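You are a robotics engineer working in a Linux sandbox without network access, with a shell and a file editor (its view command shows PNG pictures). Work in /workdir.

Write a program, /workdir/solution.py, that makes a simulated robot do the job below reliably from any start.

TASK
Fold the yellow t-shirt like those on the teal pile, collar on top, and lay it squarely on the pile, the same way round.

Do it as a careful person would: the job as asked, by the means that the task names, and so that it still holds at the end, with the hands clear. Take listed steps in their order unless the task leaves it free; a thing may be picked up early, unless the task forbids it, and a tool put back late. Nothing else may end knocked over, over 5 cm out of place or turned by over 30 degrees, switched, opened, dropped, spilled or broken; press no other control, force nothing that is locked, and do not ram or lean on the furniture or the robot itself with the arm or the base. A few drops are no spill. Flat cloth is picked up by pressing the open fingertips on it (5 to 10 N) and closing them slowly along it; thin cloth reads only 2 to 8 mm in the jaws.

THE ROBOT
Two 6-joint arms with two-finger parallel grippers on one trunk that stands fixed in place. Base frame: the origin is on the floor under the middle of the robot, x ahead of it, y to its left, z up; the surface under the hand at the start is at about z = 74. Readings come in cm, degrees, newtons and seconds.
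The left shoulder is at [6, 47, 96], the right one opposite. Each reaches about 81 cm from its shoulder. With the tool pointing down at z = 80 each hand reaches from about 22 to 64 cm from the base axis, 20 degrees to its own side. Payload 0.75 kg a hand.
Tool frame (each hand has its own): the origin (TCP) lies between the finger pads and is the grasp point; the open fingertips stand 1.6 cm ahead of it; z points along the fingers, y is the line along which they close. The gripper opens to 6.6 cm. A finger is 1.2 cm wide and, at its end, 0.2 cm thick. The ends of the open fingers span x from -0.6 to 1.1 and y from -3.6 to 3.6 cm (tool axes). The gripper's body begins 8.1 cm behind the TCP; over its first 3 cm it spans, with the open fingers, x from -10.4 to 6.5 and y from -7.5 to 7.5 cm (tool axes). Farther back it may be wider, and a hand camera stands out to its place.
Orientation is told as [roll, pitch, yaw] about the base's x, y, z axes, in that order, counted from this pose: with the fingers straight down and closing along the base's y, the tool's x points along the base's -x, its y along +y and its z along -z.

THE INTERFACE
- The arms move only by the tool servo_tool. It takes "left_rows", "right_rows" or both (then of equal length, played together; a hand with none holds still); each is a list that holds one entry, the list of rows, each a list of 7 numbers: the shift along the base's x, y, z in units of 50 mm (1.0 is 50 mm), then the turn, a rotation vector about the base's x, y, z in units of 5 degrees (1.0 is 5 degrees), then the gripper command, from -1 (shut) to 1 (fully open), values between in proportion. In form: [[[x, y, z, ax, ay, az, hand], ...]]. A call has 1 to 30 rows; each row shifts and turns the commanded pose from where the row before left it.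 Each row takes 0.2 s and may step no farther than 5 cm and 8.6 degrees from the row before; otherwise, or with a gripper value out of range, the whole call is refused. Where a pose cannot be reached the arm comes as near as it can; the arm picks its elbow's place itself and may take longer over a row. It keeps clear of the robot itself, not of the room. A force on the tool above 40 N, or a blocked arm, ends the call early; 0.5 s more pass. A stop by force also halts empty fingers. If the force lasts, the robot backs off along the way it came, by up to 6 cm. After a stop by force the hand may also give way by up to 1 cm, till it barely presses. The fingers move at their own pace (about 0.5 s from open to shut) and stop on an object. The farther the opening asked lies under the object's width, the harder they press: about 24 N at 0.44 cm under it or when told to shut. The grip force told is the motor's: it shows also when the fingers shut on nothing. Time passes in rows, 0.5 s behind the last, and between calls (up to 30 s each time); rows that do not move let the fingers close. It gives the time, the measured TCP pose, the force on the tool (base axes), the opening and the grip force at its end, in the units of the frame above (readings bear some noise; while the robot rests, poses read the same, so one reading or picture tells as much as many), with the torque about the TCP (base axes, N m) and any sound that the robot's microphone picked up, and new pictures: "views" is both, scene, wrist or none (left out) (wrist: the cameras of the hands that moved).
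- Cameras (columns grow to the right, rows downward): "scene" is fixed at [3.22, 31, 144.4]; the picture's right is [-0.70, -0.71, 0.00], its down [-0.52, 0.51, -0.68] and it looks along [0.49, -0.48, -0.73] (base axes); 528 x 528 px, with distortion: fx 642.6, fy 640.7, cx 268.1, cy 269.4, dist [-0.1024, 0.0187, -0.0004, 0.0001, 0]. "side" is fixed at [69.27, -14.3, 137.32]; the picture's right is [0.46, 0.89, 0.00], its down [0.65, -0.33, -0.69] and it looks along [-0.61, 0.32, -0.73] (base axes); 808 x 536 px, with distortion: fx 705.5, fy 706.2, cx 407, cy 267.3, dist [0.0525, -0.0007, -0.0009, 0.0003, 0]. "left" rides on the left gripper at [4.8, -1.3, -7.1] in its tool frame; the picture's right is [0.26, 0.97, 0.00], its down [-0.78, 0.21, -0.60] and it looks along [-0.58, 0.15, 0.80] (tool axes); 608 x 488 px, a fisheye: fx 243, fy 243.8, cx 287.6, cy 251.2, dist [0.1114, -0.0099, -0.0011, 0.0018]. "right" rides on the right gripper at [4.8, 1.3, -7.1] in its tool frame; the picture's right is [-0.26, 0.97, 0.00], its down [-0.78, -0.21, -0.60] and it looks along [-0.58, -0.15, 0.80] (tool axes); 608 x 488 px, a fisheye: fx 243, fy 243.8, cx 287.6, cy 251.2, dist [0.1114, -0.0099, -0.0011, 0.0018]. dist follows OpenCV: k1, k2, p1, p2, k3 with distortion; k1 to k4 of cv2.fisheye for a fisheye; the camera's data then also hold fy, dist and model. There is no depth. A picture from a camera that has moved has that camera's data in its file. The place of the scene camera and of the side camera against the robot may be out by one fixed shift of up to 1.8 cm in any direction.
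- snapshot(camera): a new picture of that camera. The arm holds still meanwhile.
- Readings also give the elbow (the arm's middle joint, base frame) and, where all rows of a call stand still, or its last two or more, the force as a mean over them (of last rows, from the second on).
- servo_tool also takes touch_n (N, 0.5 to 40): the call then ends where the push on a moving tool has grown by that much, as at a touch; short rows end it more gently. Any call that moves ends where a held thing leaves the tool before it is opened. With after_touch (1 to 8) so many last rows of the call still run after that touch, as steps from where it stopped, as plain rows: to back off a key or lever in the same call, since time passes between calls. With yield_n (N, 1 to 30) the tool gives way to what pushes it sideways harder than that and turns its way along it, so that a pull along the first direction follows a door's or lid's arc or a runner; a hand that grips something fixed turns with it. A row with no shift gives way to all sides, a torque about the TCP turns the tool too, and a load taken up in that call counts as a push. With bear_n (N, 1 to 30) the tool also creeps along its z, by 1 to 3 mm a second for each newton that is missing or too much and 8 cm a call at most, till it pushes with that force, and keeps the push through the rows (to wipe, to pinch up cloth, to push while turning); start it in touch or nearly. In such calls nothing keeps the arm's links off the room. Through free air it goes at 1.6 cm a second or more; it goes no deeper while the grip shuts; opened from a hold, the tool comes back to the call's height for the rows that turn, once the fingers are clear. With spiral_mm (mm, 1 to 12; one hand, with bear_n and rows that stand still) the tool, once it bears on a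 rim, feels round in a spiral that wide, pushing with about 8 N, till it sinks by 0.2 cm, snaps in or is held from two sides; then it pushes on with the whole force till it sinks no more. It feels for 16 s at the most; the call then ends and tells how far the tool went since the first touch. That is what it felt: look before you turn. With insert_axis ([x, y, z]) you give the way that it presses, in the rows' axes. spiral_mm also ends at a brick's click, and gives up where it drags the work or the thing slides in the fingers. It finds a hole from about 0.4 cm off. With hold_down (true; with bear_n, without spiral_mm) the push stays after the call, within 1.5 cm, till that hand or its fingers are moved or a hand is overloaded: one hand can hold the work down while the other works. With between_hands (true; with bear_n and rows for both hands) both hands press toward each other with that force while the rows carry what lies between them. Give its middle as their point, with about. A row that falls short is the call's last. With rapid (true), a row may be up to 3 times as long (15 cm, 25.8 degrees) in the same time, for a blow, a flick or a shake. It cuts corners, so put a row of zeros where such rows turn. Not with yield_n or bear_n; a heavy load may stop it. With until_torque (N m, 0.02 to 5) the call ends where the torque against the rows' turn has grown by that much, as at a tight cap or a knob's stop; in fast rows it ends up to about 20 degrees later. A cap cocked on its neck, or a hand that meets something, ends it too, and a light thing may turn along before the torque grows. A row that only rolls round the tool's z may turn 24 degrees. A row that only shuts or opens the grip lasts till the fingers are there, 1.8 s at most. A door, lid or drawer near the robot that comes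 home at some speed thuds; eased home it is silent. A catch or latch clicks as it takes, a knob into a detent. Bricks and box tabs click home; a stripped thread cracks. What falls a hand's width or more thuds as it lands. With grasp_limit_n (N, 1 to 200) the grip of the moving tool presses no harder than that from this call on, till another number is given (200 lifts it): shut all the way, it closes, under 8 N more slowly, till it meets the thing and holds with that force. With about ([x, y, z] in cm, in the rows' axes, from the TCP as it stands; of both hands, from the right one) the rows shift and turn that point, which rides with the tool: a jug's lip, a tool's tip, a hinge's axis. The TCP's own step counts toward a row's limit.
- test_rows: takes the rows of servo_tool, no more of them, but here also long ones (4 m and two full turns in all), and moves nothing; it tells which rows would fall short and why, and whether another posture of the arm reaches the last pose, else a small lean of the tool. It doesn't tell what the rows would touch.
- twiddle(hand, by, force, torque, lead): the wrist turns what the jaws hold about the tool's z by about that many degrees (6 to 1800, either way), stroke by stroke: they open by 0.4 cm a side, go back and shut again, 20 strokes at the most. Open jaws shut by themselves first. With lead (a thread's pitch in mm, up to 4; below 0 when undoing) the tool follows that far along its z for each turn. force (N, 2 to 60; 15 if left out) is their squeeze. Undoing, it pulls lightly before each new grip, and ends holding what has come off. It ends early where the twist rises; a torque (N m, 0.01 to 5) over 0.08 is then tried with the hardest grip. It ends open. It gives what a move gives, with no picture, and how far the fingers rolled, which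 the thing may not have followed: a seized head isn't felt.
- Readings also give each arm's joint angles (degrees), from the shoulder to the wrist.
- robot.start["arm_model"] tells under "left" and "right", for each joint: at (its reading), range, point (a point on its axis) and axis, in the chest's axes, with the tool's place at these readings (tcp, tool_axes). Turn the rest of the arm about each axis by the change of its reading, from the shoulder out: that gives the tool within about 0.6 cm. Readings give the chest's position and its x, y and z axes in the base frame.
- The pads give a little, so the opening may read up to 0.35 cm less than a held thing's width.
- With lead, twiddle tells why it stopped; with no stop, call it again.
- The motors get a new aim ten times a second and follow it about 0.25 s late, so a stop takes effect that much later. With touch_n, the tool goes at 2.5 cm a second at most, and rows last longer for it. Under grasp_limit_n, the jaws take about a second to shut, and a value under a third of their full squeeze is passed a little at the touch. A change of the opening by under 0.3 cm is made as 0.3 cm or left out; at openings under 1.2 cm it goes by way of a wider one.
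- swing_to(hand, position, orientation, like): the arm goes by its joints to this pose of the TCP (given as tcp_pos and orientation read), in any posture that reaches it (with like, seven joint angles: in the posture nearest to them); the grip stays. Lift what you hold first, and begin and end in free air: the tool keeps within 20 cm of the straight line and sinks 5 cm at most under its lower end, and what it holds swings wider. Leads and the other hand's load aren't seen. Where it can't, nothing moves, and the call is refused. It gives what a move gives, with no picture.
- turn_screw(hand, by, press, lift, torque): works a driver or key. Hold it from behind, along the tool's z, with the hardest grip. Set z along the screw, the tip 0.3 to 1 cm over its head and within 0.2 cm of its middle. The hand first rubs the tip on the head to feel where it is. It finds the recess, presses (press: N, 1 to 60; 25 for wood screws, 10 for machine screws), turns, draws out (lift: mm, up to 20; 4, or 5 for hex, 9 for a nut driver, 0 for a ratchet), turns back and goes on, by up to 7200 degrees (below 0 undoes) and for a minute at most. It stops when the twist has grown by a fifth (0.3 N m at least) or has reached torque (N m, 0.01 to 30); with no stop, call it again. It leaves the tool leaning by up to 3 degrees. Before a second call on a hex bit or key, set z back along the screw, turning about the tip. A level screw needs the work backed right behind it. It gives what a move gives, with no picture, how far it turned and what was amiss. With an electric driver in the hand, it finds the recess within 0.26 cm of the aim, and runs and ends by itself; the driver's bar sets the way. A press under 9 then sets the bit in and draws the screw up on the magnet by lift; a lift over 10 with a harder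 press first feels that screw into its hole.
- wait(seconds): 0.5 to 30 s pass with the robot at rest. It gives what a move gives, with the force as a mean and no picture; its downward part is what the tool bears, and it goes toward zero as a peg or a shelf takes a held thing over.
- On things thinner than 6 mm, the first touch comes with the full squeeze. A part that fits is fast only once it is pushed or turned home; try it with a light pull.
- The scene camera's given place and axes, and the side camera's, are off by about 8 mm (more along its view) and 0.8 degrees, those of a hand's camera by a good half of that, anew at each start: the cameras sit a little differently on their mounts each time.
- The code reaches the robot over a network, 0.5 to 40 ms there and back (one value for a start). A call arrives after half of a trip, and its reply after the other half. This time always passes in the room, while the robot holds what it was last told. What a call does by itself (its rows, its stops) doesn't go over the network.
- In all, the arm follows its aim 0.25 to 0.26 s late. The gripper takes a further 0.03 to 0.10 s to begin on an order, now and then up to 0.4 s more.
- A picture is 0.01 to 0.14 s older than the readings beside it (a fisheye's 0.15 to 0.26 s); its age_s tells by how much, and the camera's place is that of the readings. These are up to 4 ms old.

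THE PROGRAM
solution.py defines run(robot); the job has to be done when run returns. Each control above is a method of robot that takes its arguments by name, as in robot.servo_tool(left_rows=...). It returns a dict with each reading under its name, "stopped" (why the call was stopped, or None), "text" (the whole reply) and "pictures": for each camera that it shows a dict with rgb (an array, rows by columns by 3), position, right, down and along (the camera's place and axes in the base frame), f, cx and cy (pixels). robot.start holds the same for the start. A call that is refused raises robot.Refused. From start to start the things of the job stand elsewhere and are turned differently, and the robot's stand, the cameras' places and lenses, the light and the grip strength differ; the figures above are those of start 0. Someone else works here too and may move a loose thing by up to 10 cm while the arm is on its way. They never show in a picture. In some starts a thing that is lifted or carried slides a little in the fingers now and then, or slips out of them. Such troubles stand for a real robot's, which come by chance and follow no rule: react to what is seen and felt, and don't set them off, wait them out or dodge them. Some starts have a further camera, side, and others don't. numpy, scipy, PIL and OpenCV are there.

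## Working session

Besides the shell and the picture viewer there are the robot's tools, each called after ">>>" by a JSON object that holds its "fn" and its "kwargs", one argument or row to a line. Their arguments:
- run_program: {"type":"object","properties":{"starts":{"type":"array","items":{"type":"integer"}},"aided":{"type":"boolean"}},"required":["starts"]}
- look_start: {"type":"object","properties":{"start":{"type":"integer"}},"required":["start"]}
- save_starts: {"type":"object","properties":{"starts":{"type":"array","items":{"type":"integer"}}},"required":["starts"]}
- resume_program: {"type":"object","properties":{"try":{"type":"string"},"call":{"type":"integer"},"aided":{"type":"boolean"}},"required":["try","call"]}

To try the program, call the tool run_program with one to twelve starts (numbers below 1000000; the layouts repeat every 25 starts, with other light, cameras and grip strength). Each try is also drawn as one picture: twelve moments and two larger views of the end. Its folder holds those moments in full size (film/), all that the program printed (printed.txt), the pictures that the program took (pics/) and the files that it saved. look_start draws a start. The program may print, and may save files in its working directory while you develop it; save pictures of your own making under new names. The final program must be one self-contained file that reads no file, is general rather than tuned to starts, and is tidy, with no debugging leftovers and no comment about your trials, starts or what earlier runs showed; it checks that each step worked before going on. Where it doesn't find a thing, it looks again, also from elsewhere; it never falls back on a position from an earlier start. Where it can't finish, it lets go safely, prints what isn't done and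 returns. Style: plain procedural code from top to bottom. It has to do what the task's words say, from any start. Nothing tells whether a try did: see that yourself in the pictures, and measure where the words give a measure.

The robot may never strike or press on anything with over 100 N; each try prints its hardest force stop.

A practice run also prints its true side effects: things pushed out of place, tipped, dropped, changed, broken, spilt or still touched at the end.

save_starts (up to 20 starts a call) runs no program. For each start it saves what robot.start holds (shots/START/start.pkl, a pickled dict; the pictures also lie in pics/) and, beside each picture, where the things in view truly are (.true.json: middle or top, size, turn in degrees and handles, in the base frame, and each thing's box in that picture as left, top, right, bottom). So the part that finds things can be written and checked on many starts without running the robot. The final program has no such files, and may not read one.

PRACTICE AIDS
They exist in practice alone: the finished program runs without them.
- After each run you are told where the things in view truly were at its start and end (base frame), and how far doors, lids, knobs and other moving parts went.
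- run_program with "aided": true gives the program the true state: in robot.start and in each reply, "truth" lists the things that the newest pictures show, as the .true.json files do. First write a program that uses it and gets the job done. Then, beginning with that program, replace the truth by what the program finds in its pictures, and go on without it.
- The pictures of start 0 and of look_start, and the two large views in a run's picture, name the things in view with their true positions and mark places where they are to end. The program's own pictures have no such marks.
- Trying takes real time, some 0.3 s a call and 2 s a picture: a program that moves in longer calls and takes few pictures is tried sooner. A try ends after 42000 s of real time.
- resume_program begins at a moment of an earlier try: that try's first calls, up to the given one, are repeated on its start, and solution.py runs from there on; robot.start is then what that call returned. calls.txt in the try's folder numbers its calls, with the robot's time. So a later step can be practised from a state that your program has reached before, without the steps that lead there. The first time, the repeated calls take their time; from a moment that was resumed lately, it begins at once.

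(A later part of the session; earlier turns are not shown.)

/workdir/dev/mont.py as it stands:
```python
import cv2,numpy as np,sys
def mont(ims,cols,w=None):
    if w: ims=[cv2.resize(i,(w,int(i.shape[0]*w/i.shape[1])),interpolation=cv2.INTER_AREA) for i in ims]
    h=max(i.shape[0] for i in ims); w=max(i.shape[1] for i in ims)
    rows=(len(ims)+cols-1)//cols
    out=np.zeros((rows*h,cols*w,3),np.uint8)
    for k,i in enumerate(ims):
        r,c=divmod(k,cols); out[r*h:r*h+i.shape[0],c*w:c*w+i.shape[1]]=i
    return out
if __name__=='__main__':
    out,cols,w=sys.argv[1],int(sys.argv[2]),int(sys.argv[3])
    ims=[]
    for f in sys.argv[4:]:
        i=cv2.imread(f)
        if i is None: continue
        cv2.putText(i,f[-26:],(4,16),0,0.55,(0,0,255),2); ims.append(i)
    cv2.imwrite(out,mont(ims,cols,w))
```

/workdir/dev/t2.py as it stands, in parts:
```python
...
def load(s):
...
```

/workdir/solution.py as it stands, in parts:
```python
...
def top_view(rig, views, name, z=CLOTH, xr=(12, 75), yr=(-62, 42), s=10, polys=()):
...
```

```bash
cd /workdir && cat src/c_fold.py src/d_pile.py dev/hooks.py dev/e11.py dev/e12.py
```

```text
# ---------------------------------------------------------------- handling cloth

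HAND_ON = {1: 'left', -1: 'right'}
REST = mirrored(36, 23, 95, 0, 0)
CLEAR = 87.0                   # fingertips this high pass over everything on the table
TUNE = dict(hem_depth=1.8, hem_fold=10.4, hem_push=1.0, hem_heading=45, hem_end=0,
            cuff_share=0.55, cuff_depth=2.4, cuff_fold=12.4, cuff_push=2.5,
            heading=52, inset=1.1, outer=-0.6, depth=3.6, tilt=0, force=7, end=125, push=3.5, land=4.0, low=2.5,
            spread=0.5, lift=93, skew=0.5)


def lift_hands(rig):
    low = {hand: [changed(rig[hand]['place'], z=CLEAR)] for hand in HANDS if rig[hand]['place'][2] < CLEAR - 2}
    if low:
        move(rig, low)


def rest(rig):
    """Take each hand back to its own side, from where both can go anywhere without crossing."""
    lift_hands(rig)
    move(rig, {hand: [place] for hand, place in REST.items()})


def look_over_shirt(rig):
    rest(rig)
    return [view for spot in ((30, 15, 97, 0, -3), (50, 12, 97, -10, 8)) for view in look_from(rig, mirrored(*spot))]


def relocate(rig, shirt, views):
    """Bring the shirt's frame and fold lines up to date. Gives the miss of the fit."""
    shirt['frame'], shirt['folds'], miss = locate_shirt(rig, views, shirt['half'], shirt['frame'], shirt['folds'])
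    return miss


def edge_near(rig, views, point, outward, height=CLOTH):
    """The point on the cloth's edge that lies nearest to a given one along an outward direction."""
    steps = np.arange(-3, 3, 0.1)
    sideways = np.array([-outward[1], outward[0]]) * np.array([-0.3, 0, 0.3])[:, None, None]
    points = np.concatenate([point + steps[:, None] * outward + sideways, np.full((3, len(steps), 1), height)], axis=2)
    votes = np.nan_to_num(share_of(rig, views, 'yellow', points) - 0.5).sum(axis=0)
    return point + steps[np.argmax(np.cumsum(votes) - 0.02 * np.abs(steps))] * outward


def press_down(rig, places, force):
    """Set the fingertips on the cloth and bear on it."""
    move(rig, {hand: [changed(place, z=place[2] + rise) for rise in (6, 2)] for hand, place in places.items()})
    move(rig, {hand: [changed(place, z=place[2] + 0.2)] for hand, place in places.items()}, pace=1.0)
    rows = {hand: np.array([[0] * 6 + [grip_command(place[6])]] * 5) for hand, place in places.items()}
    play(rig, rows, bear_n=force, insert_axis=[0, 0, -1])


def holding(rig, hands):
    return all(rig['now'][hand + '_opening'] > 0.06 for hand in hands)


def pinch(rig, grips, slides, force=7):
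    """Press the open fingers on the cloth, shut them while each hand slides, and lift. Gives whether all hold."""
    press_down(rig, grips, force)
    rows = {hand: np.array([[*slides[hand] / 30, 0, 0, 0, 0, grip_command(opening)]
                            for opening in np.linspace(grip[6], 0, 7)[1:]] + [[0] * 6 + [-1]])
            for hand, grip in grips.items()}
    play(rig, rows, bear_n=force, insert_axis=[0, 0, -1])
    for hand, grip in grips.items():
        rig[hand]['place'] = np.r_[fingertips(rig, hand), grip[3:6], 0]
    move(rig, {hand: [changed(rig[hand]['place'], z=grip[2] + 3.3)] for hand, grip in grips.items()}, pace=1.8)
    return holding(rig, grips)


def let_go(rig, pushes):
    """Open the fingers while each hand pushes on, which unrolls what it held, and lift it away."""
    paths = {}
    for hand, push in pushes.items():
        place, push = rig[hand]['place'], np.r_[push, np.zeros(5)]
        paths[hand] = [changed(place + share * push, opening=opening) for share, opening in ((0.3, 1.3), (0.7, 2.6))]
        paths[hand] += [changed(place + push, opening=2.6), changed(place + push, opening=2.6, z=CLEAR)]
    move(rig, paths, pace=3)


def put_back(rig, grips):
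    """Lay down what the hands hold where they took it."""
    move(rig, {hand: [changed(grip, z=grip[2] + 1.2, opening=0)] for hand, grip in grips.items()}, pace=2)
    let_go(rig, {hand: np.zeros(2) for hand in grips})


def slide_shirt(rig, shirt, goal):
    """Draw the shirt over the table to a new frame, with two shut hands pressed on its leading side."""
    frame = shirt['frame']
    side = 1 if to_table(goal, [9, 0])[1] > to_table(frame, [9, 0])[1] else -1
    across = side * (5.5 if side in shirt['folds'] else 10)
    spots = {HAND_ON[-side]: ([9, across], side * 85), HAND_ON[side]: ([39, across], -side * 25)}
    starts = {}
    for hand, (spot, heading) in spots.items():
        ends = [lean_to_reach(rig, hand, [*to_table(f, spot), CLOTH, heading, 0, 0, 0]) for f in (frame, goal)]
        starts[hand] = changed(ends[0], lean=max(end[4] for end in ends))
    rest(rig)
    move(rig, {hand: [changed(start, z=CLEAR)] for hand, start in starts.items()})
    press_down(rig, starts, 4)
    ways = {hand: to_table(goal, spots[hand][0]) - fingertips(rig, hand)[:2] for hand in starts}
    count = min(int(max(map(np.linalg.norm, ways.values())) / 1.2) + 2, 30)
    rows = {hand: np.array([[*(way + 0.4 * way / np.linalg.norm(way)) / count / 5, 0, 0, 0, 0, -1]] * count)
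            for hand, way in ways.items()}
    play(rig, rows, bear_n=4, insert_axis=[0, 0, -1])
    for hand in starts:
        rig[hand]['place'][:3] = fingertips(rig, hand)
    shirt['frame'] = np.array(goal, float)


# ---------------------------------------------------------------- the side folds

HEM_REACH = 3.8                # the hem's middle lies this far from the side being folded, for the far arm to reach


def side_grips(rig, shirt, side, deeper):
    """For the hand on that side at the cuff and the other at the hem: the place to pinch and the point held."""
    frame, half, mirror = shirt['frame'], shirt['half'], np.array([1, side])
    cuff_angle = bearing(half[CUFF_HIGH] - half[CUFF_LOW])
    inward, depth = direction(cuff_angle - 90), TUNE['cuff_depth'] + deeper
    cuff = half[CUFF_LOW] + TUNE['cuff_share'] * (half[CUFF_HIGH] - half[CUFF_LOW]) + depth * inward
    cuff_grip = [*to_table(frame, (cuff - inward * (depth + 1) / 2) * mirror), CLOTH,
                 frame[2] + side * cuff_angle, 20 * (side > 0), 0, depth + 1]
    depth, heading = TUNE['hem_depth'] + deeper, -side * TUNE['hem_heading']
    opening = (depth + 0.7) / np.cos(np.radians(heading - frame[2]))
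    outward = direction(heading + side * 90) * opening / 2
    hem = np.array([1.0, half[HEM, 1] - depth])
    hem[0] += max(0, 22.7 - (to_table(frame, hem * mirror) + outward)[0])
    hem_grip = [*to_table(frame, hem * mirror) + outward, CLOTH, heading, -25, 0, opening]
    same, other = HAND_ON[side], HAND_ON[-side]
    return {same: lean_to_reach(rig, same, cuff_grip), other: lean_to_reach(rig, other, hem_grip)}, {same: cuff, other: hem}


def fold_side(rig, shirt, side):
    """Turn one side of the shirt, with its sleeve, over onto the back."""
    same, other = HAND_ON[side], HAND_ON[-side]
    rest(rig)
    for deeper in (0, 0.4, 0.8, 0.4):
        views = look_from(rig, {hand: changed(grip, z=90) for hand, grip in side_grips(rig, shirt, side, deeper)[0].items()})
        relocate(rig, shirt, views)
        frame = shirt['frame']
        grips, held = side_grips(rig, shirt, side, deeper)
        if pinch(rig, grips, {hand: to_table(frame, held[hand] * [1, side]) - grips[hand][:2] for hand in grips}):
            break
        put_back(rig, grips)
    else:
        raise RuntimeError('the side of the shirt could not be picked up')
    lines = {same: TUNE['cuff_fold'], other: TUNE['hem_fold']}
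    ends = {same: np.array([2 * frame[2] - grips[same][3], 15]), other: np.array([-side * TUNE['hem_end'], -20])}
    heights = {same: 1.5 + 0.6 * len(shirt['folds']), other: 1.5}

    def on_arc(hand, angle):
        along, across = held[hand]
        swing, share = direction(angle), np.clip((angle - 30) / 120, 0, 1)
        spot = to_table(frame, [along, side * (lines[hand] + (across - lines[hand]) * swing[0])])
        height = CLOTH + 0.85 * (across - 9.5) * swing[1] + np.interp(angle, [0, 180], [0.5, heights[hand]])
        return np.array([*spot, height, *(grips[hand][3:5] * (1 - share) + share * ends[hand]), 0, 0])

    move(rig, {hand: [on_arc(hand, angle) for angle in range(50, 151, 20)] for hand in grips}, pace=2.5)
    move(rig, {hand: [on_arc(hand, angle) for angle in (165, 180)] for hand in grips}, pace=1.5)
    inward = direction(frame[2] - side * 90)
    let_go(rig, {same: TUNE['cuff_push'] * inward, other: TUNE['hem_push'] * inward})
    shirt['folds'][side] = np.full(3, 9.3)


def fold_sides(rig, shirt):
    """Fold the right side, draw the shirt across and fold the left, which leaves a strip."""
    frame, half = shirt['frame'], shirt['half']
    leftmost = to_table(frame, half[CUFF_HIGH])[1]
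    if frame[1] < HEM_REACH - 0.5:
        chest = to_table(frame, [half[CUFF_HIGH, 0], 0])
        angle = np.degrees(np.arcsin((chest[1] - HEM_REACH) / half[CUFF_HIGH, 0]))
        slide_shirt(rig, shirt, np.array([19.5 - half[HEM, 1] * direction(angle)[1], HEM_REACH, angle]))
    fold_side(rig, shirt, -1)
    relocate(rig, shirt, look_over_shirt(rig))
    angle = np.clip(np.degrees((leftmost - 3 + HEM_REACH - half[CUFF_HIGH, 1]) / half[CUFF_HIGH, 0]), -5, 3)
    slide_shirt(rig, shirt, np.array([20.5, -HEM_REACH, angle]))
    fold_side(rig, shirt, 1)


# ---------------------------------------------------------------- the fold in half

def shoulder_grips(rig, shirt, views, deeper):
    """For each hand the place to pinch its shoulder, and the point that it then holds."""
    frame, half, grips, held = shirt['frame'], shirt['half'], {}, {}
    for hand, side in SIDE.items():
        across = shirt['folds'][side][2] - TUNE['inset']
        along = np.interp(across, half[[COLLAR, SHOULDER], 1], half[[COLLAR, SHOULDER], 0])
        heading = -side * TUNE['heading']
        outward = direction(heading + side * 90)
        edge = edge_near(rig, views, to_table(frame, [along, side * across]), direction(frame[2]), CLOTH + 0.3)
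        held[hand] = edge - (TUNE['depth'] + deeper) * outward
        opening = TUNE['depth'] + deeper + TUNE['outer']
        grips[hand] = lean_to_reach(rig, hand, [*held[hand] + opening / 2 * outward, CLOTH, heading, 35,
                                                -side * TUNE['tilt'], opening])
    return grips, held


def locate_hem(rig, views, shirt):
    """The frame of the strip's lower end while its upper end is held up."""
    found = [on_level(camera_pose(rig, view), some(view['yellow rays'], 400), CLOTH + 0.3) for view in views]
    points, grain = (np.concatenate(part) for part in zip(*found))
    local = to_frame(shirt['frame'], points)
    inner = np.abs(local[:, 1]) < 6
    if inner.sum() < 10:
        raise RuntimeError('the hem could not be seen')
    start = np.percentile(local[inner, 0], 10)
    near = (np.abs(local[:, 0] - start - 4) < 7) & (np.abs(local[:, 1]) < 15)
    outline = folded_outline(shirt['half'], shirt['folds'])
    guess = np.r_[to_table(shirt['frame'], [start, 0]), shirt['frame'][2]]
    return robust_fit(lambda frame: beyond(outline, to_frame(frame, points[near])) / (grain[near] + 0.1), guess, np.array([3, 1, 2]))


def fold_in_half(rig, shirt):
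    """Take the strip by its shoulders, draw the hem clear of the stand and lay the shoulders on it."""
    views = look_over_shirt(rig)
    for deeper in (0, 0.5, 1.0, 0.5):
        relocate(rig, shirt, views)
        views += look_from(rig, {hand: changed(grip, z=CLEAR) for hand, grip in shoulder_grips(rig, shirt, views, deeper)[0].items()})
        grips, held = shoulder_grips(rig, shirt, views[-2:], deeper)
        if pinch(rig, grips, {hand: held[hand] - grips[hand][:2] for hand in HANDS}, TUNE['force']):
            break
        put_back(rig, grips)
        views = look_over_shirt(rig)
    else:
        raise RuntimeError('the shoulders could not be picked up')
    held = {hand: to_frame(shirt['frame'], held[hand]) + [0, SIDE[hand] * TUNE['spread']] for hand in HANDS}

    def over(frame, along, height, heading):
        return {hand: np.array([*to_table(frame, [along[hand], held[hand][1]]), height, frame[2] - side * heading, 35, 0, 0])
                for hand, side in SIDE.items()}

    def carry(stations, pace):
        move(rig, {hand: [station[hand] for station in stations] for hand in HANDS}, pace)

    top = TUNE['lift']
    carry([over(shirt['frame'], {hand: held[hand][0] - back for hand in HANDS}, height, heading)
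           for back, height, heading in ((0, 81, TUNE['heading']), (0.5, top, 60), (12, top, 90))], 2.5)
    frame = locate_hem(rig, [take_view(rig, hand) for hand in HANDS], shirt)
    landing = {hand: TUNE['land'] + 40.5 - held[hand][0] for hand in HANDS}
    arc = [over(frame, {hand: landing[hand] + ahead for hand in HANDS}, CLOTH + height, heading) for ahead, height, heading in
           ((9.5, 12.5, (90 + 2 * TUNE['end']) / 3), (3.5, 6, TUNE['end']), (0, TUNE['low'], TUNE['end']))]
    carry(arc[:1], 2.5)
    carry(arc[1:], 1.5)
    let_go(rig, {hand: TUNE['push'] * direction(frame[2] + 180 - side * TUNE['skew'] * (TUNE['end'] - 90)) for hand, side in SIDE.items()})
    shirt['frame'] = frame


# ---------------------------------------------------------------- the pile

WHEELBASE = 17.0               # a packet drawn by a corner turns about a point this far behind the hand
FARTHEST = 73.0                # of the fingertips from the shoulder, with the hand leaning out


def rectangle(size):
    return np.array([[1, 1], [1, -1], [-1, -1], [-1, 1]]) * np.asarray(size) / 2


def look_over(rig, spot, height):
    """Views of a spot from three sides, by the right hand."""
    views = []
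    for heading, back in ((0, 3), (-75, 3), (-140, 2)):
        x, y = spot - back * direction(heading)
        views += look_from(rig, {'right': np.array([max(x, 30), y, height, heading, -5, 0, FULL_OPENING])})
    return views


def drag_course(rig, hitch, heading, goal, goal_heading, pile):
    """The turning point and heading, step by step, of a packet drawn by its corner from the hitch to the goal.

    It turns on the spot, goes straight to a place beside the pile, turns, goes straight on to it and turns again.
    """
    start, end = hitch - WHEELBASE * direction(heading), goal - WHEELBASE * direction(goal_heading)
    shoulder, outline = rig['right']['points'][1, :2], rectangle(pile['size'])

    def course(entry, run):
        corner = end - run * direction(entry)
        first = bearing(corner - start)
        knots = np.array([[*start, heading], [*start, first], [*corner, first], [*corner, entry], [*end, entry],
                          [*end, goal_heading]])
        counts = np.ceil(np.linalg.norm(np.diff(knots, axis=0) * [1, 1, 0.3], axis=1) / 2).astype(int)
        return [np.linspace(a, b, count + 1)[1:] for a, b, count in zip(knots, knots[1:], np.maximum(counts, 1))]

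    def cost(legs):
        steps = np.concatenate(legs[:3])
        reach = np.linalg.norm(steps[:, :2] + WHEELBASE * direction(steps[:, 2]).T - shoulder, axis=1).max()
        wings = steps[:, :2] + WHEELBASE * direction(steps[:, 2] - 58).T
        room = beyond(outline, to_frame(pile['frame'], wings)).min()
        turning = np.abs(np.diff(np.r_[heading, steps[:, 2]])).sum()
        return legs[3][0, 2] + 0.5 * turning + 30 * max(0, reach - FARTHEST) + 20 * max(0, 2.5 - room)

    return min((course(goal_heading + entry, run) for entry in range(0, 91, 5) for run in range(18, 36)), key=cost)


def hitch_place(step, end, pile):
    """Where the hand is at a step of the course: low over the table, but high enough to clear the pile's edge."""
    gap = beyond(rectangle(pile['size']), to_frame(pile['frame'], step[None, :2] + WHEELBASE * direction(step[2])))[0]
    height = min(np.interp(gap, [3, 12], [pile['top'] + 6, TABLE + 3.5]),
                 pile['top'] + np.interp(np.linalg.norm(step[:2] - end), [0, 10, 18, 27], [2.4, 4.8, 5.8, 3.8]))
    x, y = step[:2] + (WHEELBASE - 0.35 * max(0, height - pile['top'] - 2.4)) * direction(step[2])
    return np.array([x, y, height, step[2] + 12, np.interp(x, [21, 30], [25, 0]), 0, 0])


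# ======== DEV HOOKS ========
import os, time, pickle, glob, sys
np.set_printoptions(precision=2, suppress=True, linewidth=200)
T0 = time.time(); CALLS = [0]
def variant(): return int(os.getcwd().split('start')[-1].split('_')[0])
def log(*a):
    with open('log.txt', 'a') as f: print(*a, file=f)
class Spy:
    def __init__(s, robot): s.r = robot; s.start = robot.start; s.Refused = robot.Refused; s.truth = robot.start.get('truth')
    def __getattr__(s, n):
        f = getattr(s.r, n)
        def g(**k):
            CALLS[0] += 1; r = f(**k)
            if r.get('pictures') and r.get('truth'): s.truth = r['truth']
            return r
        return g
_play = play; _move = move
def report(rig, hands, o=''):
    r = rig['now']
    for h in hands:
        pl = rig[h]['place']
        log(f"#{CALLS[0]} t={r['time']:.1f} real={time.time()-T0:.0f} {h[0]} {np.round(pl,1)} d={np.round(fingertips(rig,h)-pl[:3],1)} F={r[h+'_ft_force']} o={r[h+'_opening']} g={r[h+'_grip_force']} {o}")
def play(rig, rows, **o):
    n = _play(rig, rows, **o); r = rig['now']
    if o: report(rig, rows, 'bear')
    odd = [l for l in r['text'].split('\n') if not l.startswith(('time', 'left_', 'right_', 'chest', 'truth')) and 'allow a turn' not in l]
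    if odd or r['stopped']: log('   TEXT', CALLS[0], n, r['stopped'], ' / '.join(odd)[:260])
    return n
def move(rig, paths, pace=4.0):
    ok = _move(rig, paths, pace); report(rig, paths); return ok
def save(rig, name, **extra):
    pickle.dump(dict(rig={k: v for k, v in rig.items() if k != 'robot'}, call=CALLS[0], **extra), open(name + '.pkl', 'wb')); log('SAVED', name, 'call', CALLS[0])
def restore(robot, folder, name):
    d = pickle.load(open(f'/workdir/runs/{folder}/{name}.pkl', 'rb')); rig = d['rig']; rig['robot'] = Spy(robot); CALLS[0] = d['call']; return rig, d
def watch(rig, tag=''):
    cam = {1: 'scene', 15: 'scene', 24: 'scene'}.get(variant(), 'side')
    try: r = rig['robot'].snapshot(camera=cam)
    except rig['robot'].Refused: return
    for t in r.get('truth') or []:
        if 'yellow' in t['name']: log('  truth', tag, CALLS[0], {k: v for k, v in t.items() if k not in ('box', 'name', 'corners')})
def top_view(rig, views, name, z=CLOTH, xr=(12, 75), yr=(-62, 42), s=10, polys=()):
    xs = xr[1] - (np.arange(int((xr[1]-xr[0])*s))+.5)/s; ys = yr[1] - (np.arange(int((yr[1]-yr[0])*s))+.5)/s
    G = np.stack(np.meshgrid(xs, ys, [z], indexing='ij'), -1)[:, :, 0]; acc = np.zeros(G.shape); W = np.zeros(G.shape[:2]) + 1e-30
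    for v in views:
        px = pixels_of(rig, v, G); o = camera_pose(rig, v)[0]; d = np.linalg.norm(G - o, axis=2)
        ok = cv2.erode(cv2.morphologyEx((v['yellow'] | v['wood'] | v['teal']).astype(np.uint8), cv2.MORPH_CLOSE, np.ones((7, 7), np.uint8)), np.ones((5, 5), np.uint8))
        w = (cv2.remap(ok, px, None, cv2.INTER_NEAREST) + 1e-9) * ((o[2]-z) / d / d * 20) ** 12
        acc += w[..., None] * cv2.remap(np.ascontiguousarray(v['picture']['rgb']), px, None, cv2.INTER_CUBIC); W += w
    im = np.ascontiguousarray((acc / W[..., None]).clip(0, 255).astype(np.uint8)[..., ::-1])
    for x in range(int(np.ceil(xr[0]/10))*10, int(xr[1])+1, 10):
        for y in range(int(np.ceil(yr[0]/10))*10, int(yr[1])+1, 10): cv2.drawMarker(im, (int((yr[1]-y)*s), int((xr[1]-x)*s)), (255, 0, 0), 0, 7)
        cv2.putText(im, str(x), (2, int((xr[1]-x)*s)), 0, .45, (255, 0, 0), 1)
    for y in range(int(np.ceil(yr[0]/10))*10, int(yr[1])+1, 10): cv2.putText(im, str(y), (int((yr[1]-y)*s), 12), 0, .45, (255, 0, 0), 1)
    for P in polys: cv2.polylines(im, [np.round(np.c_[(yr[1]-P[:, 1])*s, (xr[1]-P[:, 0])*s]).astype(np.int32)], True, (0, 0, 255), 1)
    cv2.imwrite(name + '.png', im); return im
import json
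def runno(): return int(os.getcwd().split('/')[-1].split('_')[0])
def true_pile():
    for cam in ('scene', 'right', 'side'):
        try: t = json.load(open(f'/workdir/shots/{variant() % 25}/pics/000_{cam}.true.json'))['things']
        except FileNotFoundError: continue
        for a in t:
            if 'teal' in a['name'] and a['centre'][2] > 76: return np.array([*a['centre'][:2], (a['yaw'] + 180) % 180 - 90])
COUNT = {}
def nth(name):
    COUNT[name] = COUNT.get(name, 0) + 1; return f'{name}{COUNT[name]}'
_relocate = relocate; _pinch = pinch; _locate_hem = locate_hem; _let_go = let_go
def relocate(rig, shirt, views):
    miss = _relocate(rig, shirt, views); name = ''
    if len(views) >= 4:
        name = nth('top'); top_view(rig, views, name, xr=(14, 68), yr=(-20, 16) if len(shirt['folds']) == 2 else (-20, 34), s=12, polys=[to_table(shirt['frame'], folded_outline(shirt['half'], shirt['folds']))])
    log('FIT', name, shirt['frame'], shirt['folds'], round(miss, 1)); return miss
def pinch(rig, grips, slides, force=7):
    ok = _pinch(rig, grips, slides, force); log('HELD', ok, {h: rig['now'][h + '_opening'] for h in grips}); return ok
def locate_hem(rig, views, shirt):
    f = _locate_hem(rig, views, shirt); log('HEM', f, 'from', shirt['frame'])
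    top_view(rig, views, nth('hem'), xr=(14, 50), yr=(-22, 18), s=12, polys=[to_table(f, folded_outline(shirt['half'], shirt['folds']))]); return f
def begin(robot):
    rig = {'robot': Spy(robot), 'now': robot.start, **{h: make_arm(robot.start, h) for h in HANDS}}
    views = []
    for spot in SURVEY:
        views += look_from(rig, mirrored(*spot))
    frame = rough_shirt_frame(patch_of(rig, views, 'yellow', CLOTH))
    frame, half, miss = calibrate(rig, views, frame)
    log('calib', frame, half[6] / HALF_SHIRT[6], miss)
    shirt = {'frame': frame, 'half': half, 'folds': {}}
    save(rig, 'calib', shirt=shirt, views=views)
    return rig, shirt
V = {4: dict(),
     20: dict(outer=-0.4, depth=2.6, push=2.5),
     21: dict(outer=0.8, depth=2.4, tilt=6, push=2.5, hem_depth=1.6),
     9: dict(outer=0.8, depth=2.6, force=10, push=2.5, hem_push=0.5, hem_fold=10.1),
     1: dict(heading=65, end=115, outer=-0.4, depth=3.0, push=3, hem_push=2, hem_fold=10.8),
     24: dict(heading=60, end=120, inset=2.2, outer=0.8, depth=2.0, push=2.5, cuff_push=3, cuff_fold=12.6),
     15: dict(heading=42, end=130, inset=0.5, outer=0.6, depth=2.6, push=2.5, tilt=4),
     17: dict(outer=0, depth=3.0, push=3, spread=1.0, low=2.0)}
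def run(robot):
    TUNE.update(V[variant()])
    rig, shirt = begin(robot)
    try:
        fold_sides(rig, shirt); save(rig, 'strip', shirt=shirt)
        fold_in_half(rig, shirt)
    except RuntimeError as e: log('TROUBLE', e); return
    lift_hands(rig)
    views = look_from(rig, mirrored(40, 13, 97, -10, -3))
    top_view(rig, views, 'packet', xr=(20, 58), yr=(-21, 15), s=14, z=75.5); watch(rig, 'end')
    rest(rig); save(rig, 'half', shirt=shirt, views=views)
def run(robot):
    rig, shirt = begin(robot)
    views = pickle.load(open('calib.pkl', 'rb'))['views']
    patch = patch_of(rig, views, 'teal', 77.0); log('patch', None if patch is None else (patch.mean(0), len(patch)), true_pile())
    rest(rig)
    pv = look_over(rig, patch.mean(0), 97); save(rig, 'pile', views=pv, patch=patch)
    p = true_pile() if true_pile() is not None else np.array([*patch.mean(0), 15])
    pile = {'frame': p, 'size': np.array([22.9, 18.9]), 'top': 78.2}
    legs = drag_course(rig, np.array([47.5, 5]), 40, to_table(p, [-9, -7]), p[2] - 141, pile); log([l[-1] for l in legs])
    rest(rig)
    try:
        for i, leg in enumerate(legs):
            P = [hitch_place(s, legs[-1][-1, :2], pile) for s in leg]
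            if i < 3: P = [changed(q, z=max(q[2], 84)) for q in P]
            move(rig, {'right': P}, 2.5)
        q = rig['right']['place']; move(rig, {'right': [changed(q, z=79.4), changed(q, z=79.4, opening=4), changed(q, z=79.4, opening=4), changed(q, z=79.4, opening=4), changed(q, z=90, opening=4)]})
    except RuntimeError as e: log('TROUBLE', e)
```

```bash
cd /workdir && for s in 10 24 13 15 18 19 1 14 6 11 2 9; do echo "== $s"; grep -E "TEXT|TROUBLE|patch|array" runs/022_start$s/log.txt | cut -c1-260; tail -4 runs/022_start$s/log.txt | cut -c1-170; done
```

```text
== 10
patch (array([ 28.97, -40.25]), 1597) [ 29.7 -39.9   2. ]
[array([ 34.48,  -5.93, -23.33]), array([ 57.18, -15.72, -23.33]), array([  57.18,  -15.72, -139.  ]), array([  33.78,  -36.06, -139.  ]), array([  33.78,  -36.06, -139.  ])]
#29 t=40.7 real=55 r [  44.7  -26.6   84.  -127.     0.     0.     0. ] d=[0.1 0.1 0.5] F=[6.5, 2.4, -2.1] o=0.0 g=20.4 
#30 t=44.7 real=58 r [  20.9  -47.2   80.6 -127.    25.     0.     0. ] d=[0.2 0.1 0.9] F=[0.4, 0.1, 1.8] o=0.0 g=20.5 
#31 t=45.5 real=59 r [  20.9  -47.2   80.6 -127.    25.     0.     0. ] d=[-0.1  0.   0. ] F=[0.7, -0.5, 2.2] o=0.0 g=20.3 
#32 t=47.6 real=60 r [  20.9  -47.2   90.  -127.    25.     0.     4. ] d=[ 0.   0.1 -0.1] F=[-0.5, -0.6, -2.8] o=4.0 g=0.1 
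== 24
patch (array([ 34.29, -33.86]), 1510) [ 35.1 -33.6 -28. ]
[array([ 34.48,  -5.93, -11.04]), array([ 53.16,  -9.57, -11.04]), array([  53.16,   -9.57, -119.  ]), array([  40.55,  -32.31, -119.  ]), array([  40.55,  -32.31, -169.  ])]
#29 t=39.3 real=53 r [  45.2  -23.9   84.  -107.     0.     0.     0. ] d=[ 0.3 -0.   0.6] F=[5.6, 3.3, -0.8] o=0.0 g=19.6 
#30 t=42.6 real=56 r [  32.3  -47.2   80.6 -107.     0.     0.     0. ] d=[0.2 0.3 0.7] F=[4.9, 0.2, -1.3] o=0.0 g=19.8 
#31 t=44.7 real=57 r [  23.9  -35.6   80.6 -157.    17.     0.     0. ] d=[-0.  -0.2 -0.1] F=[-3.4, -1.6, 1.2] o=0.0 g=19.7 
#32 t=46.9 real=59 r [  23.9  -35.6   90.  -157.    17.     0.     4. ] d=[ 0.1  0.2 -0.1] F=[-1.2, -0.4, -3.6] o=3.99 g=0.0 
== 13
patch (array([ 36.58, -35.26]), 1500) [ 36.3 -34.7 -19. ]
[array([34.48, -5.93, -9.72]), array([52.47, -9.01, -9.72]), array([  52.47,   -9.01, -115.  ]), array([  41.49,  -32.57, -115.  ]), array([  41.49,  -32.57, -160.  ])]
#29 t=39.0 real=48 r [  45.5  -23.9   84.  -103.     0.     0.     0. ] d=[ 0.2 -0.   0.9] F=[6.4, 2.7, -1.1] o=0.0 g=21.3 
#30 t=42.3 real=51 r [  34.3  -48.    80.6 -103.     0.     0.     0. ] d=[0.2 0.2 0.7] F=[4.0, 1.3, -1.5] o=0.0 g=21.6 
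#31 t=44.2 real=52 r [  25.5  -38.4   80.6 -148.    12.5    0.     0. ] d=[-0.  -0.2 -0.1] F=[-4.2, -1.9, -0.2] o=0.0 g=21.1 
#32 t=46.7 real=54 r [  25.5  -38.4   90.  -148.    12.5    0.     4. ] d=[-0.   0.2  0.3] F=[-0.4, -1.4, -4.9] o=4.02 g=0.1 
== 15
patch (array([ 36.19, -47.28]), 1642) [ 36.6 -46.7 -20. ]
[array([ 34.48,  -5.93, -35.96]), array([ 63.58, -27.04, -35.96]), array([  63.58,  -27.04, -141.  ]), array([  41.82,  -44.67, -141.  ]), array([  41.82,  -44.67, -161.  ])]
#29 t=42.4 real=56 r [  50.8  -37.4   84.  -129.     0.     0.     0. ] d=[0.  0.1 0.3] F=[7.0, 2.1, -1.0] o=0.0 g=26.2 
#30 t=46.1 real=59 r [  28.6  -55.4   80.6 -129.     3.9    0.     0. ] d=[ 0.2 -0.   0.9] F=[4.2, -0.6, -1.4] o=0.0 g=26.0 
#31 t=47.5 real=60 r [  25.7  -50.2   80.6 -149.    11.8    0.     0. ] d=[-0.1 -0.  -0.3] F=[1.1, -0.4, 1.4] o=0.0 g=25.4 
#32 t=49.6 real=62 r [  25.7  -50.2   90.  -149.    11.8    0.     4. ] d=[0.  0.  0.1] F=[-1.1, -0.2, -3.4] o=3.99 g=0.0 
== 18
patch (array([ 46.42, -31.99]), 1520) [ 46.6 -31.8 -18. ]
[array([34.48, -5.93, 26.42]), array([41.36, -2.51, 26.42]), array([ 41.36,  -2.51, -69.  ]), array([ 51.75, -29.58, -69.  ]), array([  51.75,  -29.58, -159.  ])]
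#29 t=37.4 real=47 r [ 47.3 -17.9  84.  -57.    0.    0.    0. ] d=[-0.  -0.1 -0. ] F=[3.8, 1.9, -2.2] o=0.0 g=25.8 
#30 t=41.1 real=50 r [ 57.8 -45.5  80.6 -57.    0.    0.    0. ] d=[-0.   0.3  0.5] F=[-7.3, -1.2, 0.7] o=0.0 g=25.6 
#31 t=44.5 real=53 r [  35.9  -35.7   80.6 -147.     0.     0.     0. ] d=[ 0.2 -0.3  0.4] F=[4.9, 2.0, -3.2] o=0.0 g=26.0 
#32 t=46.9 real=55 r [  35.9  -35.7   90.  -147.     0.     0.     4. ] d=[ 0.1  0.4 -0.1] F=[0.5, 0.0, -2.1] o=4.0 g=0.0 
== 19
patch (array([ 36.58, -31.96]), 1557) [ 35.7 -31.8  35. ]
[array([34.48, -5.93, 84.14]), array([35.15,  0.58, 84.14]), array([ 35.15,   0.58, -86.  ]), array([ 37.03, -26.35, -86.  ]), array([  37.03,  -26.35, -106.  ])]
TROUBLE the arms were in each other's way
#26 t=28.9 real=42 r [ 36.  -23.   95.    0.    0.    0.    6.6] d=[ 0.3  0.  -0. ] F=[-4.2, -3.9, -1.0] o=6.6 g=0.0 
#27 t=33.4 real=45 r [36.2 11.  84.  96.1  0.   0.   0. ] d=[-0.5 -0.4 -1.6] F=[4.1, 6.3, -2.7] o=0.0 g=24.7 
#28 t=34.7 real=46 r [36.9 17.5 84.  96.1  0.   0.   0. ] d=[0.3 0.1 0.7] F=[-3.9, -9.4, 1.5] o=0.0 g=25.2 
TROUBLE the arms were in each other's way
== 1
patch (array([ 48.86, -31.33]), 1553) [ 49.2 -30.9   4. ]
[array([34.48, -5.93, 34.07]), array([40.  , -2.19, 34.07]), array([ 40.  ,  -2.19, -62.  ]), array([ 53.14, -26.92, -62.  ]), array([  53.14,  -26.92, -137.  ])]
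#29 t=37.5 real=47 r [ 47.7 -16.8  84.  -50.    0.    0.    0. ] d=[ 0.2 -0.1 -0.3] F=[7.0, 5.5, -0.9] o=0.0 g=26.0 
#30 t=41.1 real=49 r [ 61.1 -41.9  80.6 -50.    0.    0.    0. ] d=[-0.4  0.3  0.3] F=[-10.2, -0.6, -0.8] o=0.0 g=25.5 
#31 t=44.0 real=52 r [  40.7  -38.5   80.6 -125.     0.     0.     0. ] d=[0.1 0.1 0.7] F=[5.5, 0.7, -2.3] o=0.0 g=26.1 
#32 t=46.4 real=53 r [  40.7  -38.5   90.  -125.     0.     0.     4. ] d=[ 0.4 -0.4 -0.2] F=[0.4, -0.6, -3.2] o=4.0 g=0.1 
== 14
patch (array([ 41.13, -46.76]), 1714) [ 40.8 -47.   17. ]
[array([ 34.48,  -5.93, -25.69]), array([ 59.96, -18.19, -25.69]), array([  59.96,  -18.19, -124.  ]), array([  43.75,  -42.23, -124.  ]), array([  43.75,  -42.23, -124.  ])]
#29 t=41.3 real=55 r [  50.7  -31.9   84.  -112.     0.     0.     0. ] d=[0.1 0.  0.4] F=[5.9, 3.0, 0.0] o=0.0 g=20.6 
#30 t=45.0 real=58 r [  34.2  -56.3   80.6 -112.     0.     0.     0. ] d=[0.2 0.4 0.7] F=[4.7, -1.2, -1.7] o=0.0 g=20.6 
#31 t=45.7 real=59 r [  34.2  -56.3   80.6 -112.     0.     0.     0. ] d=[-0.4 -0.1 -0.4] F=[-2.7, 0.6, 1.1] o=0.0 g=20.7 
#32 t=48.1 real=61 r [  34.2  -56.3   90.  -112.     0.     0.     4. ] d=[ 0.5 -0.3  0.4] F=[-0.7, 0.9, -3.2] o=4.0 g=0.0 
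== 6
patch (array([ 49.95, -36.23]), 1515) [ 50.3 -36.5 -14. ]
[array([34.48, -5.93,  0.04]), array([47.78, -5.92,  0.04]), array([ 47.78,  -5.92, -75.  ]), array([ 55.28, -33.93, -75.  ]), array([  55.28,  -33.93, -155.  ])]
#29 t=37.6 real=49 r [ 52.  -21.9  84.  -63.    0.    0.    0. ] d=[ 0.2 -0.  -0.3] F=[9.5, 3.9, -0.7] o=0.0 g=25.6 
#30 t=41.3 real=52 r [ 59.7 -50.4  80.6 -63.    0.    0.    0. ] d=[-0.3  0.2  0.6] F=[-8.7, 1.1, -0.2] o=0.0 g=25.7 
#31 t=44.3 real=55 r [  39.9  -41.1   80.6 -143.     0.     0.     0. ] d=[ 0.5 -0.4  0.4] F=[5.2, 1.0, -0.8] o=0.0 g=26.6 
#32 t=46.6 real=56 r [  39.9  -41.1   90.  -143.     0.     0.     4. ] d=[0.  0.2 0. ] F=[-1.0, -0.1, -3.4] o=4.0 g=0.0 
== 11
patch (array([ 39.83, -29.37]), 1502) [ 39.9 -30.  -10. ]
[array([34.48, -5.93, 29.26]), array([40.78, -2.4 , 29.26]), array([ 40.78,  -2.4 , -81.  ]), array([ 44.69, -27.09, -81.  ]), array([  44.69,  -27.09, -151.  ])]
#29 t=37.8 real=47 r [ 43.3 -18.5  84.  -69.    0.    0.    0. ] d=[0.4 0.1 0.9] F=[6.0, 2.9, -0.6] o=0.0 g=20.5 
#30 t=40.9 real=49 r [ 47.3 -43.9  80.6 -69.    0.    0.    0. ] d=[-0.2  0.4  0.3] F=[0.2, 0.1, 2.4] o=0.0 g=20.0 
#31 t=43.7 real=51 r [  29.8  -35.3   80.6 -139.     0.5    0.     0. ] d=[ 0.3 -0.4  0.5] F=[3.8, 1.1, -2.8] o=0.0 g=20.1 
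#32 t=46.0 real=54 r [  29.8  -35.3   90.  -139.     0.5    0.     4. ] d=[0.  0.3 0. ] F=[-1.3, 0.5, -3.2] o=4.0 g=0.0 
== 2
patch (array([ 39.36, -40.34]), 1578) None
[array([ 34.48,  -5.93, -10.22]), array([ 50.19,  -8.76, -10.22]), array([  50.19,   -8.76, -106.  ]), array([  42.47,  -35.68, -106.  ]), array([  42.47,  -35.68, -126.  ])]
#29 t=38.4 real=50 r [ 45.6 -24.6  84.  -94.    0.    0.    0. ] d=[0.1 0.  0.1] F=[5.6, 4.2, -0.9] o=0.0 g=18.6 
#30 t=42.0 real=54 r [ 37.8 -52.   80.6 -94.    0.    0.    0. ] d=[-0.2  0.   0.4] F=[3.3, -0.6, 0.6] o=0.0 g=18.8 
#31 t=43.1 real=54 r [  32.5  -49.4   80.6 -114.     0.     0.     0. ] d=[ 0.2 -0.2  0.1] F=[4.3, -1.1, -1.9] o=0.0 g=18.3 
#32 t=45.4 real=56 r [  32.5  -49.4   90.  -114.     0.     0.     4. ] d=[0.2 0.1 0.1] F=[-0.3, 0.0, -3.2] o=4.0 g=0.1 
== 9
patch (array([ 46.27, -42.58]), 1751) [ 46.7 -40.4  29. ]
[array([34.48, -5.93, -4.6 ]), array([49.57, -7.14, -4.6 ]), array([ 49.57,  -7.14, -92.  ]), array([ 48.59, -35.12, -92.  ]), array([  48.59,  -35.12, -112.  ])]
#29 t=38.6 real=49 r [ 49.  -23.6  84.  -80.    0.    0.    0. ] d=[0.4 0.2 0.2] F=[6.9, 3.8, -2.0] o=0.0 g=23.2 
#30 t=42.4 real=52 r [ 48.  -52.1  80.6 -80.    0.    0.    0. ] d=[-0.1  0.   0.9] F=[-0.3, 0.2, 1.8] o=0.0 g=22.7 
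#31 t=43.5 real=53 r [  42.2  -50.9   80.6 -100.     0.     0.     0. ] d=[ 0.1  0.  -0.2] F=[5.3, -1.1, -2.6] o=0.0 g=22.5 
#32 t=45.9 real=55 r [  42.2  -50.9   90.  -100.     0.     0.     4. ] d=[-0.2  0.1  0. ] F=[-0.6, 1.4, -3.0] o=4.0 g=0.1 
```

View /workdir/start0/pics/000_side.png

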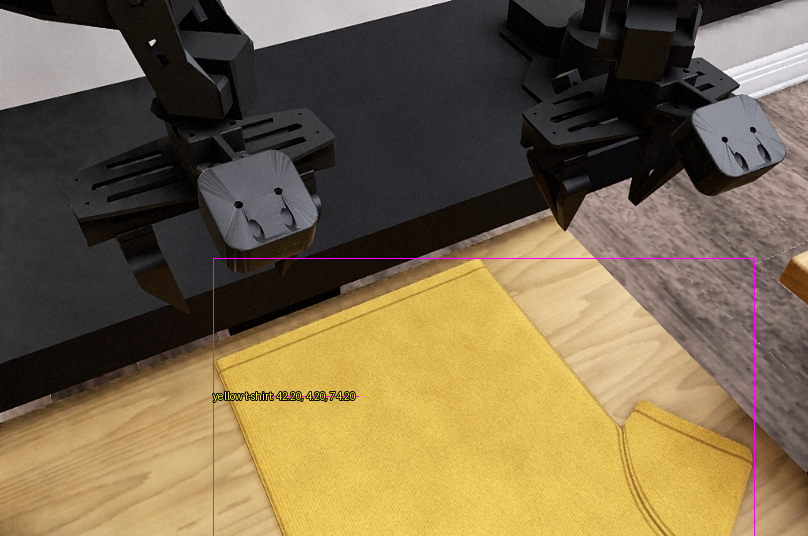

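```bash
cd /workdir && cat > dev/t11.py <<'EOF'
import sys, pickle, os
exec(open('/workdir/solution.py').read())
ims=[]
for s in (10,24,13,18,19,1,14,9):
    d=pickle.load(open(f'runs/022_start{s}/pile.pkl','rb')); rig=d['rig']; c=d['patch'].mean(0)
    ims.append(top_view(rig,d['views'],'/tmp/p',z=78.0,xr=(c[0]-18,c[0]+18),yr=(c[1]-18,c[1]+18),s=11))
h=min(i.shape[0] for i in ims); w=min(i.shape[1] for i in ims); ims=[i[:h,:w] for i in ims]
cv2.imwrite('/tmp/piles.png',np.vstack([np.hstack(ims[:4]),np.hstack(ims[4:])]))
EOF
python3 dev/t11.py; ls runs/021_start4 runs/021_start4/pics | head -40; python3 dev/mont.py /tmp/m.png 4 400 runs/021_start*/packet.png
```

```text
runs/021_start4:
calib.pkl
calls.txt
film
film.png
half.pkl
hem1.png
log.txt
packet.png
pics
printed.txt
solution.py
strip.pkl
top1.png
top2.png

runs/021_start4/pics:
000_left.json
000_left.png
000_right.json
000_right.png
000_scene.json
000_scene.png
000_side.json
000_side.png
002_left.json
002_left.png
003_right.json
003_right.png
005_left.json
005_left.png
006_right.json
006_right.png
009_left.json
009_left.png
010_right.json
010_right.png
012_left.json
012_left.png
013_right.json
```

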